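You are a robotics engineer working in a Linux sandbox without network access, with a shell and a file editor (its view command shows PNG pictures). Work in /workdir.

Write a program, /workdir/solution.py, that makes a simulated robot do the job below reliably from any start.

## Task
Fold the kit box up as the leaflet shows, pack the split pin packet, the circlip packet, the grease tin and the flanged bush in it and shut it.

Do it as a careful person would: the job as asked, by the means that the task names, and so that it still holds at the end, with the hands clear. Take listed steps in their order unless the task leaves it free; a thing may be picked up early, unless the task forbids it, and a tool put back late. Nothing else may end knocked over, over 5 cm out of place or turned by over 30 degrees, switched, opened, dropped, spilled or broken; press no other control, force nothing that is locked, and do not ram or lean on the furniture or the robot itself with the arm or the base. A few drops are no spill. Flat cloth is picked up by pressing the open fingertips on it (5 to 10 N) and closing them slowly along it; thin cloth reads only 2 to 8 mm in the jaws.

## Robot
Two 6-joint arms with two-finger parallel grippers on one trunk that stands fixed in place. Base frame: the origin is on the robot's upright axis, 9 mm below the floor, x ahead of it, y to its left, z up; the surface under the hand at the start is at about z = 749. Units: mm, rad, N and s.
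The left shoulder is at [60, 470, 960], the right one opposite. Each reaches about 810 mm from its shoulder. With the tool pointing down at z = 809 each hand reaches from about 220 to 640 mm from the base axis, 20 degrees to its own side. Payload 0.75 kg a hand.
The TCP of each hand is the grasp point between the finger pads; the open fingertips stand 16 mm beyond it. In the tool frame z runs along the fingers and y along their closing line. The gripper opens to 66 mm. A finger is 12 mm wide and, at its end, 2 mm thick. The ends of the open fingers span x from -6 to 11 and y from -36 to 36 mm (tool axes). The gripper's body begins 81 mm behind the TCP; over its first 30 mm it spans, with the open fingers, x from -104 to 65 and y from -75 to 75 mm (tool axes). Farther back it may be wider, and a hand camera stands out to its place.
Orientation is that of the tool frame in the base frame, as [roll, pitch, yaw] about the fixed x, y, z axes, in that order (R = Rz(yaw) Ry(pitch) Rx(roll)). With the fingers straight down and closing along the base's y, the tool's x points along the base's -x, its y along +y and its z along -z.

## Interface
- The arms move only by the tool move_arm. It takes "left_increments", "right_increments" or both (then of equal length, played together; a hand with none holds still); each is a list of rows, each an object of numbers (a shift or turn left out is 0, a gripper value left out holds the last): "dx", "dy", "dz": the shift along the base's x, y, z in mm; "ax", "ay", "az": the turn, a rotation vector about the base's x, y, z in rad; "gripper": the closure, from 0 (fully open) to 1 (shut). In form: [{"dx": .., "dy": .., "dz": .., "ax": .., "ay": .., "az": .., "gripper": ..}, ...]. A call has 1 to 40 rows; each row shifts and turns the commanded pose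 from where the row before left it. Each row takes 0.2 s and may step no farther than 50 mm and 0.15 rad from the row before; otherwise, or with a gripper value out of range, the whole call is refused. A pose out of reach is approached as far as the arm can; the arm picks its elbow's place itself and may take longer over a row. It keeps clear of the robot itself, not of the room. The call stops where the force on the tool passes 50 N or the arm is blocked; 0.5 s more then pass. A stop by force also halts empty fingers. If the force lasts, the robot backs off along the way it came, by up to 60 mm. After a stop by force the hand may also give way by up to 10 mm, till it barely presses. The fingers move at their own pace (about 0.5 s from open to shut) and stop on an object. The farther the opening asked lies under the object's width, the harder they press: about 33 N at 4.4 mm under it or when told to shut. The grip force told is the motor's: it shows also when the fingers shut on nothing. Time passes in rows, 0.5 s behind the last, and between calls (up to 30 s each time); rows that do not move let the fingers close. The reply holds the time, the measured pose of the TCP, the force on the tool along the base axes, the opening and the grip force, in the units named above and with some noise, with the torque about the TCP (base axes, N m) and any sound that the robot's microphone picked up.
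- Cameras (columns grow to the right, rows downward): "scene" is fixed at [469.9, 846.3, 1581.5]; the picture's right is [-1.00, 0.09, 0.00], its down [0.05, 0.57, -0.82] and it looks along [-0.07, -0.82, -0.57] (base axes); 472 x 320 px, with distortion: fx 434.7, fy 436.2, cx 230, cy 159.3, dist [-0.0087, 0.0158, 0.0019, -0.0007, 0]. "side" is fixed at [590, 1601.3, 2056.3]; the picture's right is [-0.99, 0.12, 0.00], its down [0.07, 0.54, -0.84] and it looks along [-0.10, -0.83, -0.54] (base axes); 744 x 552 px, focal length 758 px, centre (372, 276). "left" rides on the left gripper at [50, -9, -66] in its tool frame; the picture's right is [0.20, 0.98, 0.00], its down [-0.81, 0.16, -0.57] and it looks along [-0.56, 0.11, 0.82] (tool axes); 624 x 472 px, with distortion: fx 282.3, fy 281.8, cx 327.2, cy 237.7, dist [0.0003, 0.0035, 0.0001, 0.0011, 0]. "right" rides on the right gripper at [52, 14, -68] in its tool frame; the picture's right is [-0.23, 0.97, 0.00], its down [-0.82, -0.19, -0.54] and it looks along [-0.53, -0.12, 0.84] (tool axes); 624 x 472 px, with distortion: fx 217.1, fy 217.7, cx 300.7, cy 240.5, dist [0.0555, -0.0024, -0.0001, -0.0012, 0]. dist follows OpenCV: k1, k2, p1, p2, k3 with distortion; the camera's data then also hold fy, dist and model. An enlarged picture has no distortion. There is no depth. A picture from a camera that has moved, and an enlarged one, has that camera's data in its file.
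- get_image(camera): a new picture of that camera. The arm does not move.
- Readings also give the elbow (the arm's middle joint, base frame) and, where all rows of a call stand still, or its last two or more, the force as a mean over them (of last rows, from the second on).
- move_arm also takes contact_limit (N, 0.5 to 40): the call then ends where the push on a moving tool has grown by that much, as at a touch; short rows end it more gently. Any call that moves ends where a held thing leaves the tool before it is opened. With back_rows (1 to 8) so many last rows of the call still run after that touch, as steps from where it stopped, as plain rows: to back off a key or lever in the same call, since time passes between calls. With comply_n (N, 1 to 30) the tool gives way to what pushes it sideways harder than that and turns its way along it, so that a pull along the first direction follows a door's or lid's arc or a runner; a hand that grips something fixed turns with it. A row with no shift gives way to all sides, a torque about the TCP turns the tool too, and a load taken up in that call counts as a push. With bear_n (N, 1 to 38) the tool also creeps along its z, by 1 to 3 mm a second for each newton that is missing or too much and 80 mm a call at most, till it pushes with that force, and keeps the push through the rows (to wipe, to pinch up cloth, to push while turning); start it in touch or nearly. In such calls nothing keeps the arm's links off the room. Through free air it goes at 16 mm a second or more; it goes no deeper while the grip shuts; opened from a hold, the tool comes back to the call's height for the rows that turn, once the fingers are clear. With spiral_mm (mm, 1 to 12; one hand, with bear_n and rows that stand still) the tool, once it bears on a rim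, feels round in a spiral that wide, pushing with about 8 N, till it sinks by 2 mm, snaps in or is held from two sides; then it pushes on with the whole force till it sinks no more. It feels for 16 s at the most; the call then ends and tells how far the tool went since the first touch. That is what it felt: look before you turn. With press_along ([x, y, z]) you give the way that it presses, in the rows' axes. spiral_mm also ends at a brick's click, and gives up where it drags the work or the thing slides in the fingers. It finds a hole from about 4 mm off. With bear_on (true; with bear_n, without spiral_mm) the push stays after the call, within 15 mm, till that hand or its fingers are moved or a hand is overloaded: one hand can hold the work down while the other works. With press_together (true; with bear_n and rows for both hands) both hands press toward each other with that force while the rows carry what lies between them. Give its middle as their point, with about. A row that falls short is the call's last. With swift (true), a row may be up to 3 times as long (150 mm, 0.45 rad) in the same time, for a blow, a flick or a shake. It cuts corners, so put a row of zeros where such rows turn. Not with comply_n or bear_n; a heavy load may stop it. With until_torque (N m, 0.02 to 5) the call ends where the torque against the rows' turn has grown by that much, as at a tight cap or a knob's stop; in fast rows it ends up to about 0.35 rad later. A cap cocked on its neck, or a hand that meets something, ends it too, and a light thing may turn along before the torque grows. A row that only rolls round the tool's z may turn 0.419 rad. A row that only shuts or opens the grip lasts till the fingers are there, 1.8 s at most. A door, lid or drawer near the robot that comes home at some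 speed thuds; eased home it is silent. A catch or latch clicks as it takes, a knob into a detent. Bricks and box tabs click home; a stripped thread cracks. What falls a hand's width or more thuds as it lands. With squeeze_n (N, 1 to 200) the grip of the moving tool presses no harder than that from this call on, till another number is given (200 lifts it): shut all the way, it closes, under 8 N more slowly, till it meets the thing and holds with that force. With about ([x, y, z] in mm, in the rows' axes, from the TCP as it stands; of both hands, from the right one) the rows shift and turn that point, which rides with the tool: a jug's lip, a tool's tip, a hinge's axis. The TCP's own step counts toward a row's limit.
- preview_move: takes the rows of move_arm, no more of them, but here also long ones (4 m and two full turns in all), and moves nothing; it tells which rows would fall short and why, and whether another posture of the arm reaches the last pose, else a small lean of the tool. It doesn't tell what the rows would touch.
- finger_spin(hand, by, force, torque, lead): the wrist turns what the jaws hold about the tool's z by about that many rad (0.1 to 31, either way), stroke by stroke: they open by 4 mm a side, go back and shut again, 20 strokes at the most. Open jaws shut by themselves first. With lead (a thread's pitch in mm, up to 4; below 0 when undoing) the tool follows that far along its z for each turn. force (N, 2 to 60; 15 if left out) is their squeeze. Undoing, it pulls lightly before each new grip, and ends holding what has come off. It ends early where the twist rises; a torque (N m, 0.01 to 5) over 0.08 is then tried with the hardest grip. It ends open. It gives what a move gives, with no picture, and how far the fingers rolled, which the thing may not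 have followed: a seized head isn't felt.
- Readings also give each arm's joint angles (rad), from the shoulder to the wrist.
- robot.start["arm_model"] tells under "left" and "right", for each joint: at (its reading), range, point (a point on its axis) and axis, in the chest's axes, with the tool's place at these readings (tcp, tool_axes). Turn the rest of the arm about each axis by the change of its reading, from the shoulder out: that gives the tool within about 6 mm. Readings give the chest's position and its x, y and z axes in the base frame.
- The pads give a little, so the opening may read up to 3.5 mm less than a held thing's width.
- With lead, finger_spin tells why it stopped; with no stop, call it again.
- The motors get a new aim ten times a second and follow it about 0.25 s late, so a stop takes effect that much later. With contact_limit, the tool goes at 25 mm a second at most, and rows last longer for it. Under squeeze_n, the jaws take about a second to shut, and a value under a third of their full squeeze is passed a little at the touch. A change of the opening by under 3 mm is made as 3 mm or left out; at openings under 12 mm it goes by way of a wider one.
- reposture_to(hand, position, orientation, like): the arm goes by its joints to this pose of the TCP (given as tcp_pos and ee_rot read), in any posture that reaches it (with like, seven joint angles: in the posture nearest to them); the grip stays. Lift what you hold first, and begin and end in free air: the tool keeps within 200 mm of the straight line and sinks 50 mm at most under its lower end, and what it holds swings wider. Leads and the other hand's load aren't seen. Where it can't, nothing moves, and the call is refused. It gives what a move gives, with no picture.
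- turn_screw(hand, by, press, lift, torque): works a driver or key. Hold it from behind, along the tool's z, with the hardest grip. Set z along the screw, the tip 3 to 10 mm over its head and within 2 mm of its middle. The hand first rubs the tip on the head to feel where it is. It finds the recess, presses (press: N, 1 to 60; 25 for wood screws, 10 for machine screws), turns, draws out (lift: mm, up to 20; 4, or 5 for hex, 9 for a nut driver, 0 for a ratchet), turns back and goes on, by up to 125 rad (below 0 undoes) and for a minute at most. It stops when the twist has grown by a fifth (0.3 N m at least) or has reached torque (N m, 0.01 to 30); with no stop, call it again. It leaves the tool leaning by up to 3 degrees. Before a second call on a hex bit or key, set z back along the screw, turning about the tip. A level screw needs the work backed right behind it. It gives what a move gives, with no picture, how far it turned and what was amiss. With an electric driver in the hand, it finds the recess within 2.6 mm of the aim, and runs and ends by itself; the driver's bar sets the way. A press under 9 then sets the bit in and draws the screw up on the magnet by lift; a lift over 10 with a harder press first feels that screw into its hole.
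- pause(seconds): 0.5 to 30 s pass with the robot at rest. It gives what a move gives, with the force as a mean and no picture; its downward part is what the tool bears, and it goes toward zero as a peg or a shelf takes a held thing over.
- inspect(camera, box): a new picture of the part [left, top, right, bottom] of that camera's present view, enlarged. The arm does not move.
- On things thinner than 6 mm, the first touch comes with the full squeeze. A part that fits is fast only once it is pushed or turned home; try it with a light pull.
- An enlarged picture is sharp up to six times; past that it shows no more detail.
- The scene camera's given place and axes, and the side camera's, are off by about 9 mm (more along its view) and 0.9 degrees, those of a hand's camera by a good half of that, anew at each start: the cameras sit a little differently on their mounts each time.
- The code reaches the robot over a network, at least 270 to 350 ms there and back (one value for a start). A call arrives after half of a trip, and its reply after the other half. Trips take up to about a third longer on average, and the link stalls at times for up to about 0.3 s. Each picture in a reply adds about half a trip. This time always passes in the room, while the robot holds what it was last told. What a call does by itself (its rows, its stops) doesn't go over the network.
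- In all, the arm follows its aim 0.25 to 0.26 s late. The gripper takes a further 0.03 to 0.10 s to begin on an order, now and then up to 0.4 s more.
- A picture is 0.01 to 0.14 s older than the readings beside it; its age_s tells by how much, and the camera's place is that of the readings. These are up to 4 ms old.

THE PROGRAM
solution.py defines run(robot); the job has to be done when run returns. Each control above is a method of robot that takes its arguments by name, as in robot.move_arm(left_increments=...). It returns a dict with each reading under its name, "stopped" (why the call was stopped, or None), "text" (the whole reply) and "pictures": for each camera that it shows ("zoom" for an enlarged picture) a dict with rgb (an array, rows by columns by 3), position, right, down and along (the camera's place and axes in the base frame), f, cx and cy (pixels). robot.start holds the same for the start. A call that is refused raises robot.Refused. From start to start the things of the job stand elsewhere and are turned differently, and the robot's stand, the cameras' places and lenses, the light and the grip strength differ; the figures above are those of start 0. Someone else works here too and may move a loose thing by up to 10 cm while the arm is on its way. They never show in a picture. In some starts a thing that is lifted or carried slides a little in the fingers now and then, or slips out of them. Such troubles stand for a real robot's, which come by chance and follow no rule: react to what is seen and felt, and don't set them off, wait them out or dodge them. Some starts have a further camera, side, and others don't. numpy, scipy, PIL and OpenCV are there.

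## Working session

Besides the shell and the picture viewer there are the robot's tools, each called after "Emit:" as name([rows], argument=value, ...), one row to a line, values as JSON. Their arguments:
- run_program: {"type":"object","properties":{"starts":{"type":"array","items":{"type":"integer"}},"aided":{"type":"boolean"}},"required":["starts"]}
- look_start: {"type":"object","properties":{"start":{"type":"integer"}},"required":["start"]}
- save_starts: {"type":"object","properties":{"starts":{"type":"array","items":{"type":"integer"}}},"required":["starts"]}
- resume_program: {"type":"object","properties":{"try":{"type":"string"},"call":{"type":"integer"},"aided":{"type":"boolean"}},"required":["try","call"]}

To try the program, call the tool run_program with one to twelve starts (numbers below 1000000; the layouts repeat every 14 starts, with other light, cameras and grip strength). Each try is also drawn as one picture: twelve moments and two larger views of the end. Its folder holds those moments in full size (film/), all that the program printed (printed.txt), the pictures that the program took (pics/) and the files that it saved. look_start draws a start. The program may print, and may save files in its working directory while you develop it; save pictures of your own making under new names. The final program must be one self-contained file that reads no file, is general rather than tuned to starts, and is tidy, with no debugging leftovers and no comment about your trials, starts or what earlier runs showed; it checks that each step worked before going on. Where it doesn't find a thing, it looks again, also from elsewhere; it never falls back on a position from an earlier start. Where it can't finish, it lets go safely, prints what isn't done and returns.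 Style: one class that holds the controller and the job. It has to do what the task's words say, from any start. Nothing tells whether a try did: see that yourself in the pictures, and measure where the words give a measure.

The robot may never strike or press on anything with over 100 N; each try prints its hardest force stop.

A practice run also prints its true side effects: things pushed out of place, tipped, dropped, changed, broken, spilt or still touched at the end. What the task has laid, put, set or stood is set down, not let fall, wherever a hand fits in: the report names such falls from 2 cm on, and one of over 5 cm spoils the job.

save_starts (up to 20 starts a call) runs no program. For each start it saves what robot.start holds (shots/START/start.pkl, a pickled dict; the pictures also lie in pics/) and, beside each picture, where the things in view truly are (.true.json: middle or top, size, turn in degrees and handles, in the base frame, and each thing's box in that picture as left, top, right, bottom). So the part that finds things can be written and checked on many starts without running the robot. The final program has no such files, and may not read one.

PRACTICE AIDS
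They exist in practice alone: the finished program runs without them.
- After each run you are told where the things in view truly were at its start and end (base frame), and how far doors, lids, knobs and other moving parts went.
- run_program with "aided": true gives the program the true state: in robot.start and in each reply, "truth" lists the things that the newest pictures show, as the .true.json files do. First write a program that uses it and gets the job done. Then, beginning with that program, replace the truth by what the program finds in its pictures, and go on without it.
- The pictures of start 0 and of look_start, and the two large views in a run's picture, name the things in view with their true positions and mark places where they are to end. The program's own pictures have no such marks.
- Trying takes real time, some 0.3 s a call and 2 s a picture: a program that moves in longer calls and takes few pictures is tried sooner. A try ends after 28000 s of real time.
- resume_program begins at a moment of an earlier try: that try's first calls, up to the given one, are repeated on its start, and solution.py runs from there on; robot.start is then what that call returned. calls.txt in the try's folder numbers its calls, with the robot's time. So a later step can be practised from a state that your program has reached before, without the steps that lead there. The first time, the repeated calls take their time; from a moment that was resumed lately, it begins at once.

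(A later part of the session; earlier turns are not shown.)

View /workdir/tmp/m.png

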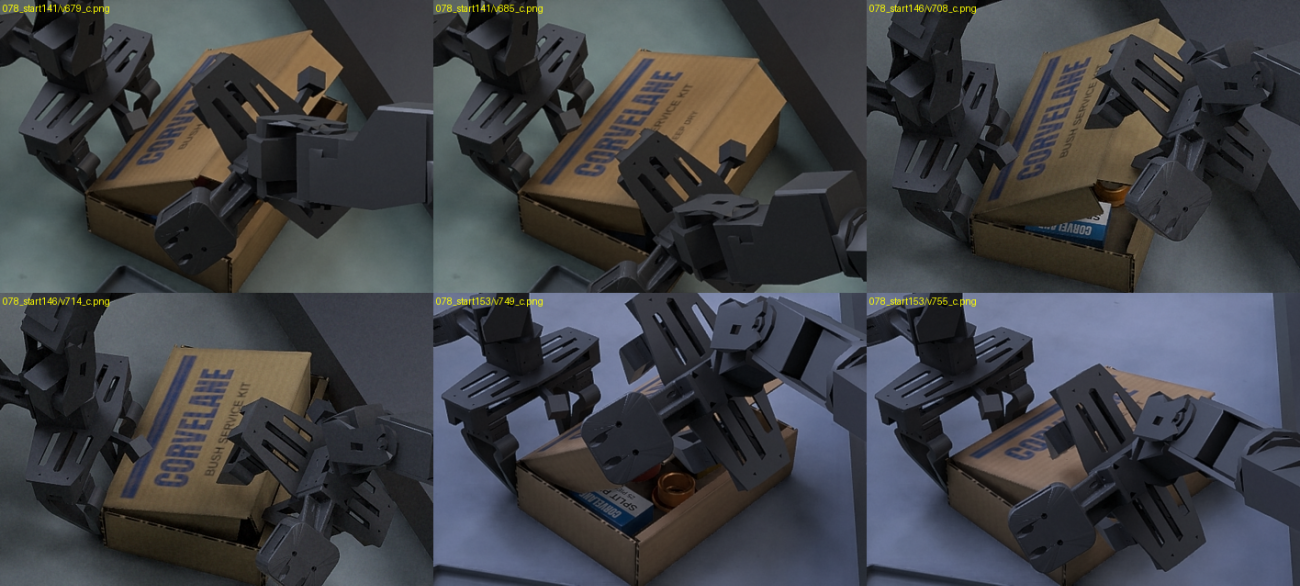

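```bash
cd /workdir; wc -l dev/*.py; cat solution.py
```

```text
   660 dev/core.py
   124 dev/dbg.py
    67 dev/flat.py
   984 dev/job.py
    57 dev/kin.py
   182 dev/see.py
  2074 total
import sys;sys.path[:0]=['/workdir/dev']
from dbg import *
@guarded
def run(robot):
    s=X(Spy(robot)); s.survey(); s.anchor(); s.go()
```

```bash
cd /workdir; sed -n 1,420p dev/job.py
```

```text
from see import *

RIGHT, LEFT = 'right', 'left'
LENGTH = {'side': 49.2, 'wing': 40.8, 'flap': 40.1, 'inner': 47.1}
FRONT = ('front', 'top', 'inner')
NOTHING = np.zeros((0, 3))
HOOK = 36
LOCKED = {'front': 90, 'top': 86, 'inner': 94, ('side', 1): 89, ('side', -1): 89, ('front ear', 1): 90, ('front ear', -1): 90}
SLOTS = (0, 32), (0, -23), (-54, 5), (54, 5)


def ray(angle):
    return np.array([np.cos(rad(angle)), 0, np.sin(rad(angle))])


def held(point, lean=0, flip=1, slant=0):
    """Fingertips at a point, closing along x, leaning toward x and slanting toward y (degrees)."""
    return pose(ry(rad(lean)) @ rx(rad(-slant)) @ np.c_[flip * EY, flip * EX, -EZ], point)


def raised(tip, height):
    return pose(place=(0, 0, height)) @ tip


def backed(tip, way):
    return tip @ pose(place=(0, 0, -way))


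def ranked(*choices):
    """All combinations of the choices, each a dict of value and cost, the cheapest first."""
    return sorted(((sum(c[v] for c, v in zip(choices, values)), values) for values in itertools.product(*choices)),
                  key=lambda entry: entry[0])


def costs(values, rate=0, best=0):
    return {value: rate * abs(value - best) if rate else 0 for value in values}


FLIPS = costs((1, -1))


class Job(See):
    things = np.zeros((0, 3))
    spare, attempt = 18, 0

    def crease(self, name, along=0, fold=None):
        """A frame on a crease: x runs out over the flat panel, z stands on its parent's inner face."""
        parent, point, axis, _ = PANELS[name]
        out = np.cross(EZ, axis)
        return (self.box @ self.frames({**self.fold, **(fold or {})})[parent]
                @ pose(np.c_[out, -axis, EZ], np.r_[point, CARD / 2] + along * np.abs(axis)))

    def pointing(self, hand, place, lean, swivel, roll):
        """The tool's axes when it leans toward its own shoulder, or `swivel` degrees off that way."""
        bearing = np.arctan2(*(self.shoulder[hand] - place)[1::-1]) + rad(swivel)
        return rz(bearing) @ ry(rad(lean)) @ rz(rad(roll - swivel)) @ rx(np.pi)

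    # ------------------------------------------------------------------ room

    def arm_cloud(self, hand, q=None, width=None):
        _, points, tool = self.chain(hand, (self.goal[hand] if q is None else q) + self.zero[hand])
        finger = FINGER + (self.width[hand] if width is None else width) / 2 * EY
        return np.concatenate([put(tool, np.r_[SHELL, finger, finger * [1, -1, 1]]),
                               *(spot + BALL for spot in np.linspace(points[2], points[3], 8))])

    def card_cloud(self, without=(), fold=None):
        frames = self.frames({**self.fold, **(fold or {})})
        cloud = np.concatenate([
            put(frames[name], lattice([*zip(np.min(panel[3], 0), np.max(panel[3], 0)), (1.5, 1.5)], 12))
            for name, panel in PANELS.items() if name not in without])
        return put(self.box, cloud[cloud[:, 2] > 9])

    def room(self, hand, q, width, rigid, card):
        """What an arm's posture has to spare, in about mm, and what limits it."""
        rooms = dict(limits=60 * min(*(q - LOW), *(HIGH - q)) - 2, wrist=60 * (q[4] - .15))
        if min(rooms.values()) > -1:
            _, points, tool = self.chain(hand, q + self.zero[hand])
            finger = FINGER + width / 2 * EY
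            shell = put(tool, np.concatenate([SHELL, finger, finger * [1, -1, 1]]))
            height = shell[:, 2] - self.box[2, 3]
            rooms.update(platform=np.maximum(shell[:, 0] - 185, shell[:, 2] - 845).min(),
                         bench=min(2 * (height[:len(SHELL)].min() - 3), 10 * (height.min() + 4)))
        rooms = {name: min(value, 4 * value) for name, value in rooms.items()}
        for name, cloud, margin in (('thing', rigid, 8), ('card', card, -3)):
            if len(cloud) and min(rooms.values()) > -4:
                way = unit(points[3] - points[2])
                along = np.clip((cloud - points[2]) @ way, 0, FOREARM)
                gap = norm(cloud - points[2] - along[:, None] * way, axis=1).min() - 34
                local = (cloud - tool[:3, 3]) @ tool[:3, :3]
                local = local[(np.abs(local - (-19, 0, -105)) < (115, 105, 150)).all(1)]
                if len(local):
                    outside = np.maximum(BLOCKS[:, None, :, 0] - local, local - BLOCKS[:, None, :, 1])
                    local[:, 1] = np.abs(local[:, 1]) - width / 2
                    gap = min(gap, (norm(np.maximum(outside, 0), axis=2) + np.minimum(outside.max(2), 0)).min(),
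                              (local @ FINGER_FACES[:, :3].T + FINGER_FACES[:, 3]).max(1).min())
                rooms[name] = gap - margin
        return min((value, name) for name, value in rooms.items())

    def mind_platform(self, folds):
        """The card's points on its way through these folds, which must stay clear of the robot's platform."""
        sweep = np.concatenate([self.card_cloud(fold=fold) for fold in folds])
        gap = sweep[:, 0].min() - PLATFORM[:, 0].max() + 6
        if gap < -4:
            raise RuntimeError('the card would meet the platform')
        self.spare = min(self.spare, gap)
        return sweep

    def check_grip(self, hand, low, high):
        if not self.dry and not low < self.now[hand + '_gripper_width'] < high:
            raise RuntimeError(f'the {hand} hand has no hold')

    def postures(self, hand, tips, q=None):
        for tip in tips:
            q = self.joints_for(hand, tip, q)
            yield q

    def choose(self, hand, path, options, width=OPEN, rigid=None, card=(), need=-4):
        """The option whose path has the most room for its cost; `rigid` may hold a cloud for each of its poses."""
        rigid = self.arm_cloud(OTHER[hand]) if rigid is None else rigid
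        clouds = [np.r_[self.things, cloud] for cloud in (rigid if isinstance(rigid, list) else [rigid])]
        best, found = -np.inf, None
        why = {}
        for cost, option in options:
            least = (18, '')
            if least[0] - cost <= best:
                break
            for q, cloud in zip(self.postures(hand, path(*option)), itertools.cycle(clouds)):
                least = min(least, self.room(hand, q, width, cloud, card))
                if least[0] <= max(best + cost, need):
                    why[least[1]] = why.get(least[1], 0) + 1
                    break
            else:
                best, found, note = least[0] - cost, option, least
        if found is None:
            raise RuntimeError(f'the {hand} hand has no room {why}')
        self.note('choose', hand[0], found, note[1], round(note[0]))
        self.spare = min(self.spare, note[0])
        return found

    def reach(self, hand, tip, width, height=40):
        """Goes up, across and down to a fingertip pose, clear of everything."""
        rigid, card = np.r_[self.things, self.arm_cloud(OTHER[hand])], self.card_cloud()
        here, last = self.wanted(hand), self.joints_for(hand, tip, None)
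        best, tips, rigid = -np.inf, None, np.r_[rigid, card]
        for cost, (level, detour) in ranked(costs((70, 100, 140, 190, 250), .017), costs((0, .5, 1), 4)):
            if 12 - cost <= best:
                break
            level += self.box[2, 3]
            up, over = raised(here, max(level - here[2, 3], 0)), raised(tip, max(level - tip[2, 3], height))
            a, b = self.joints_for(hand, up, self.goal[hand]), self.joints_for(hand, over, last)
            shares = np.linspace(0, 1, 13)[:, None]
            across = a + shares * (b - a) + 4 * detour * shares * (1 - shares) * (self.parked(hand) - (a + b) / 2)
            least = min(12, *(self.room(hand, q, OPEN, rigid, ())[0] for q in across))
            if least > -5 and least - cost > best:
                best, tips = least - cost, [up] + [self.tip_at(hand, q) for q in across[1:]]
        if tips is None:
            raise RuntimeError(f'the {hand} hand has no free way')
        self.move(hand, *tips, speed=170, push=(0, 0, 0), width=(self.width[hand], width))
        self.move(hand, tip, speed=70)
        self.settle(hand)

    def parked(self, hand):
        return np.array([.3 * HANDS[hand] - .25 * (hand == 'left'), -.2, 1.85, 0, 1.45, 0])

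    def away(self, hand):
        self.reach(hand, self.tip_at(hand, self.parked(hand)), self.width[hand], 0)

    def lift(self, hand, height=60):
        self.move(hand, raised(self.wanted(hand), 4), speed=20, push=(0, 0, 0), free=False)
        self.move(hand, raised(self.wanted(hand), height))

    def swept(self, hand, tips, width):
        return np.concatenate([self.arm_cloud(hand, q, width) for q in self.postures(hand, tips)])

    def stand(self, hand, spots, width, rigid=None, card=None):
        """Where the fingertips can stand on the flat card; open, they stand level."""
        def path(spot, lean, swivel, roll):
            place = put(self.box, (*spot, CARD))
            axes = self.pointing(hand, place, lean, swivel, roll + swivel)
            tip = pose(axes, place + (5 * abs(axes[2, 0]) + 2 * abs(axes[2, 1])) * EZ)
            return [tip, raised(tip, 35), raised(tip, 70)]
        options = ranked(spots, costs((0, 15, 25, 35, 45, 55), .1), costs(range(-90, 91, 30), .02),
                         costs((0, 180) if width else (-135, -90, -45, 0, 45, 90, 135), .01))
        return path(*self.choose(hand, path, options, width, rigid, self.card_cloud() if card is None else card))[0]

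    def press(self, hand, tip, width, force=14):
        self.reach(hand, raised(tip, 6), width)
        self.move(hand, tip, speed=15, push=(0, 0, -force))
        self.ease(hand)

    def ease(self, hand, most=33):
        if not self.dry and self.now[hand + '_force'][2] > most + 2:
            self.move(hand, push=self.push[hand] * most / self.now[hand + '_force'][2])

    def shift(self, target):
        spots = {(x, y): norm((x, y - 40)) / 20 for x in (-40, 0, 40) for y in (0, 40, 95, 150)}
        tip = self.stand(RIGHT, spots, OPEN)
        end = target @ inv(self.box) @ tip
        self.press(RIGHT, tip, OPEN)
        way = unit(end[:3, 3] - tip[:3, 3])
        self.move(RIGHT, push=4 * way - 14 * EZ)
        self.move(RIGHT, end, speed=30)
        self.tell('dragged', RIGHT)
        self.move(RIGHT, pose(place=(self.tip(RIGHT) - end)[:3, 3] * [1, 1, 0]) @ end, speed=30, push=-14 * EZ)
        self.lift(RIGHT)
        self.look(place=target)

    # ------------------------------------------------------------------ flat panels

    def span(self, name, foot, lean, width, flip, along, slant):
        """One fingertip stands on a panel's parent; the other lies farther out, raised by the lean."""
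        low = CARD / 2 + 5 * abs(np.sin(rad(slant))) * np.cos(rad(lean)) + 2 * np.sin(rad(max(lean, 0)))
        return self.crease(name, along) @ held(np.array([foot, 0, low]) + width / 2 * ray(lean), -lean, flip, slant)

    def catch(self, name, length, foot, way):
        """Stands astride a flat panel and shuts on its edge."""
        down = self.span(name, foot, (-2.3, -3, -1.6)[self.attempt % 3], length - foot, *way)
        self.squeeze = 200
        self.reach(RIGHT, raised(down, 5), OPEN)
        self.move(RIGHT, down, speed=10, push=-12 * EZ)
        self.tell('down', RIGHT)
        self.move(RIGHT, width=length - foot - 2)
        self.move(RIGHT, push=-24 * EZ)
        self.tell('caught', RIGHT)
        self.ease(RIGHT, 30)
        return 1.08 * self.push[RIGHT] - 4 * self.crease(name)[:3, 0]

    def prise(self, name, length, alongs, top=36):
        """Raises a flat panel by its edge: one finger stands on its parent, the other draws the edge in."""
        foot = length - 58

        def path(*way):
            return [self.span(name, foot, lean, 58 + foot * lean / 90, *way) for lean in np.linspace(0, top, 6)]
        way = self.choose(RIGHT, path, ranked(FLIPS, alongs, costs(range(-20, 21, 10), .2)), card=self.card_cloud([name]))
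        tips, push, raised_by = path(*way), self.catch(name, length, foot, way), 0
        for self.squeeze, part in ((11, tips[1:3]), (8, tips[3:])):
            self.move(RIGHT, *part, speed=20, push=push, width=length)
            self.tell('prised', RIGHT)
            raised_by += 11.5 * (self.dry or self.now['right_grasp_force'] > 2.5)
        back = [self.span(name, foot, lean, OPEN - 2, *way) for lean in (*np.linspace(top, 20, 4), 0)]
        self.move(RIGHT, push=-8 * EZ)
        self.move(RIGHT, tips[-1], back[0], speed=7, width=(length - foot / 2, OPEN), push=-3 * EZ)
        self.move(RIGHT, *back[1:-1], speed=30)
        self.move(RIGHT, raised(back[-2], 8), speed=20, push=(0, 0, 0))
        self.move(RIGHT, raised(back[-1], 50))
        self.look({name: raised_by})

    def bend(self, name, length, final, alongs, then=()):
        """Takes a half raised panel by its faces and turns it about its crease."""
        angle = self.fold[name]
        depth = min(17, length * np.sin(rad(angle)) - 3)

        def closing(now, flip, along, slant, lean):
            skew = rad(90 - now - lean)
            width = depth * np.tan(skew) + CARD / np.cos(skew)
            point = length * ray(now) - depth * ray(90 - lean) - (width / 2 - 1) * ray(-lean)
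            return self.crease(name, along) @ held(point, lean, flip, slant), width

        def turning(fold, flip, along, slant):
            return self.crease(name, along, fold) @ held((length - depth) * ray(fold[name]), 90 - fold[name], flip, slant)

        def path(*way):
            folds = [{name: now} for now in np.linspace(90 - way[3], final, 7)] + list(then)
            return [closing(angle, *way)[0]] + [turning(fold, *way[:3]) for fold in folds]
        way = self.choose(RIGHT, path, ranked(FLIPS, alongs, costs(range(-30, 31, 10), .2), costs((10, 5, 0), .2, 10)), 20,
                          card=self.card_cloud([key for key, panel in PANELS.items() if name in (key, panel[0])]))
        tips, widths = zip(*[closing(now, *way) for now in np.linspace(angle, 90 - way[3], 6)])
        self.squeeze = 30
        self.reach(RIGHT, tips[0], min(widths[0] + 20, OPEN))
        self.move(RIGHT, width=0, free=False)
        self.move(RIGHT, *tips[:2], speed=8, free=False)
        self.move(RIGHT, *tips[2:], speed=15, free=False)
        self.tell('pinched', RIGHT)
        self.check_grip(RIGHT, .9, 9)
        self.move(RIGHT, *path(*way)[2:8], speed=20, free=False)
        self.tell('bent', RIGHT)
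        return way[:3], length - depth

    def let_back(self, name, way, radius, start, seconds):
        flip, along, slant = way
        self.wait(seconds)
        self.move(RIGHT, *[self.crease(name, along) @ held(radius * ray(now), 90 - now, flip, slant)
                           for now in np.linspace(start, 80, 5)[1:]], speed=25, free=False)
        self.move(RIGHT, width=30, free=False)
        self.move(RIGHT, backed(self.wanted(RIGHT), 45))
        self.look({name: 80})

    def fold_side(self, name):
        alongs = costs((-45, -20, 0, 20, 45), .05)
        self.mind_platform([{name: 25}, {name: 138}])
        self.clear(LEFT)
        if self.fold[name] < 15:
            self.prise(name, 49.2, alongs)
        if self.fold[name] >= 15:
            self.let_back(name, *self.bend(name, 49.2, 138, alongs), 138, 8)

    # ------------------------------------------------------------------ one hand holds, one pushes

    def pressing(self, hand):
        return self.push[hand][2] < -5

    def clear(self, hand):
        if self.pressing(hand):
            self.lift(hand)
        if np.abs(self.goal[hand] - self.parked(hand)).max() > .05:
            self.away(hand)

    def pair(self, hand, path, options, width, rigid, card, partner):
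        """A way for one hand, and what `partner` chooses for the other beside it."""
        spare, plans = self.spare, []
        while len(plans) < 6 and all(plan[0] < 8 for plan in plans):
            self.spare, way = 18, None
            try:
                way = self.choose(hand, path, options, width, rigid, card)
                other = partner([self.arm_cloud(hand, q, width) for q in self.postures(hand, path(*way))])
                plans.append((self.spare, way, other))
            except RuntimeError:
                plans += [(-np.inf, None, None)] * (2 if way else 6)
            options = [option for option in options if option[1] != way]
        least, way, other = max(plans, key=lambda plan: plan[0])
        self.spare = min(spare, least)
        if way is None:
            raise RuntimeError('the hands have no room')
        return way, other

    def team_up(self, hand, path, options, width, spots, moving, folds, stance=0, later=NOTHING):
        """Chooses a way for one hand, and sets the other on the card where it is out of that way."""
        holder, card = OTHER[hand], self.card_cloud(moving)
        sweep = self.mind_platform(folds)
        if self.pressing(holder) and self.room(holder, self.goal[holder], stance, (), sweep)[0] > 0:
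            try:
                return self.choose(hand, path, options, width, None, card, 5)
            except RuntimeError as error:
                self.note(error)
        way, stand = self.pair(hand, path, options, width, later, card,
                               lambda clouds: self.stand(holder, spots, stance, np.concatenate(clouds), sweep))
        self.clear(hand)
        if self.pressing(holder):
            self.lift(holder)
        self.press(holder, stand, stance, 25 if stance else 14)
        return way

    def fold_ear(self, name):
        side, start = ('side', name[1]), self.fold[name]
        folds = [{name: angle, side: np.interp(angle, (0, 90), (min(self.fold[side] + 6, 87), 84))}
                 for angle in np.linspace(start, 138, 9)]

        def path(flip, radius, slant):
            tips = [self.crease(name, 4 * name[1], fold) @ pose(ry(-rad(fold[name]))) for fold in folds]
            up = np.sign(tips[0][2, 1])
            grip = pose(rz(up * rad(slant)) @ np.c_[flip * up * EX, flip * EZ, -up * EY], radius * EX)
            tips = [tip @ grip for tip in tips]
            return [raised(tips[0], 50)] + tips + [raised(tips[5], 50)]
        corner = self.crease(name)[:3, 3]
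        spots = {(x, y): max(0, 220 - norm(put(self.box, (x, y, 0)) - corner)) / 40
                 for x in (-80, -40, 0, 40, 80) for y in (-160, -100, -40, 30)}
        options = ranked(FLIPS, costs((40, 32), .3, 40), costs((0, 10, 20, 30), .12))
        tips = path(*self.team_up(RIGHT, path, options, 20, spots, [name, side], folds[::2]))[1:-1]
        self.squeeze = 30
        self.reach(RIGHT, tips[0], 40)
        self.move(RIGHT, width=0, free=False)
        self.check_grip(RIGHT, .9, 9)
        self.move(RIGHT, *tips[1:], speed=35, free=False)
        self.tell('ear', RIGHT)
        self.wait(4)
        self.move(RIGHT, *tips[-2:4:-1], speed=35, free=False)
        self.move(RIGHT, width=30, free=False)
        self.move(RIGHT, raised(self.wanted(RIGHT), 50))
        self.look({name: 80})

    def start_front(self):
        """Creases the front wall's top first: the right hand prises the edge up, the left sweeps it over."""
        points = 49.2 * EX + [(95, 0, 50), (59, 0, 9), (40, 0, 7), (31, 0, 20), (22, 0, 33), 41 * ray(70), 43 * ray(86)]

        def sweep(along, lean, slant, twist):
            return [self.crease('front', along) @ pose(rz(rad(twist)), point) @ held(-15 * ray(-lean), lean, 1, slant) for point in points]

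        def hold(*way):
            return [self.span('top', -6, lean, width, *way) for lean, width in ((0, 60), (10, 59.4), (19, 58.8), (21, OPEN), (36, OPEN))]

        def partner(clouds):
            options = ranked(costs((-85, -60), .05, -85), costs((30, 40, 45, 50, 55), .2, 40), costs(range(-40, 21, 10), .1),
                             costs(range(-45, 16, 15), .1))
            return self.choose(LEFT, sweep, options, 30, [np.concatenate(clouds[::2]), *[np.r_[clouds[2], clouds[4]]] * 2, *clouds[4:] * 4], card)
        card = self.card_cloud(FRONT)
        self.mind_platform([{'top': 25, 'inner': 10}])
        options = ranked(FLIPS, costs((0, 25), .08, 25), costs(range(-10, 21, 10), .15))
        right, left = self.pair(RIGHT, hold, options, OPEN, NOTHING, card, partner)
        self.clear(RIGHT)
        if self.pressing(LEFT):
            self.lift(LEFT)
        self.reach(LEFT, sweep(*left)[0], 30, 0)
        push, self.squeeze = self.catch('top', 54.1, -6, right), 11
        self.move(RIGHT, *hold(*right)[1:3], speed=20, push=push, width=54)
        self.tell('prised', RIGHT)
        if not self.dry and self.now['right_grasp_force'] < 2.5 and self.fold['top'] + self.fold['inner'] < 10:
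            raise RuntimeError('the edge did not come up')
        self.box = self.box @ pose(place=EY * (self.box[:3, 1] @ (self.tip(RIGHT) - self.wanted(RIGHT))[:3, 3]))
        tips = sweep(*left)
        self.move(LEFT, *tips[1:3], speed=40, free=False)
        self.tell('under', LEFT, RIGHT)
        self.move(RIGHT, push=push / 2)
        self.move(RIGHT, *hold(*right)[2:4], speed=7, width=(57, OPEN))
        self.move(RIGHT, hold(*right)[4], speed=30)
        self.move(RIGHT, push=-19 * EZ)
        self.ease(RIGHT, 28)
        self.tell('leaned', LEFT, RIGHT)
        self.move(LEFT, *tips[3:], speed=20, push=[6 * self.crease('front')[:3, :3] @ ray(a) for a in (105, 120, 135, 150)])
        self.tell('top', LEFT, RIGHT)
        self.move(LEFT, *tips[-2:2:-1], raised(tips[1], 12), tips[0], speed=40, push=(0, 0, 0), free=False)
        self.move(RIGHT, push=-3 * EZ)
        self.move(RIGHT, hold(*right)[3], speed=30)
        self.lift(RIGHT)
        self.look({'top': 38, 'inner': 2})

    def push_front(self):
        """The left hand's lower fingertip raises the front wall and then bears on it; the right hand holds the floor."""
        front, top, inner = (self.fold[name] for name in FRONT)
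        stages = np.array([(front, top, inner), *((angle, top + 20, inner + 5) for angle in np.linspace(front + 6, 80, 5)), (83, 90, inner + 5)])
        stages[:, 1] -= np.maximum(stages.sum(1) - 170, 0)
```

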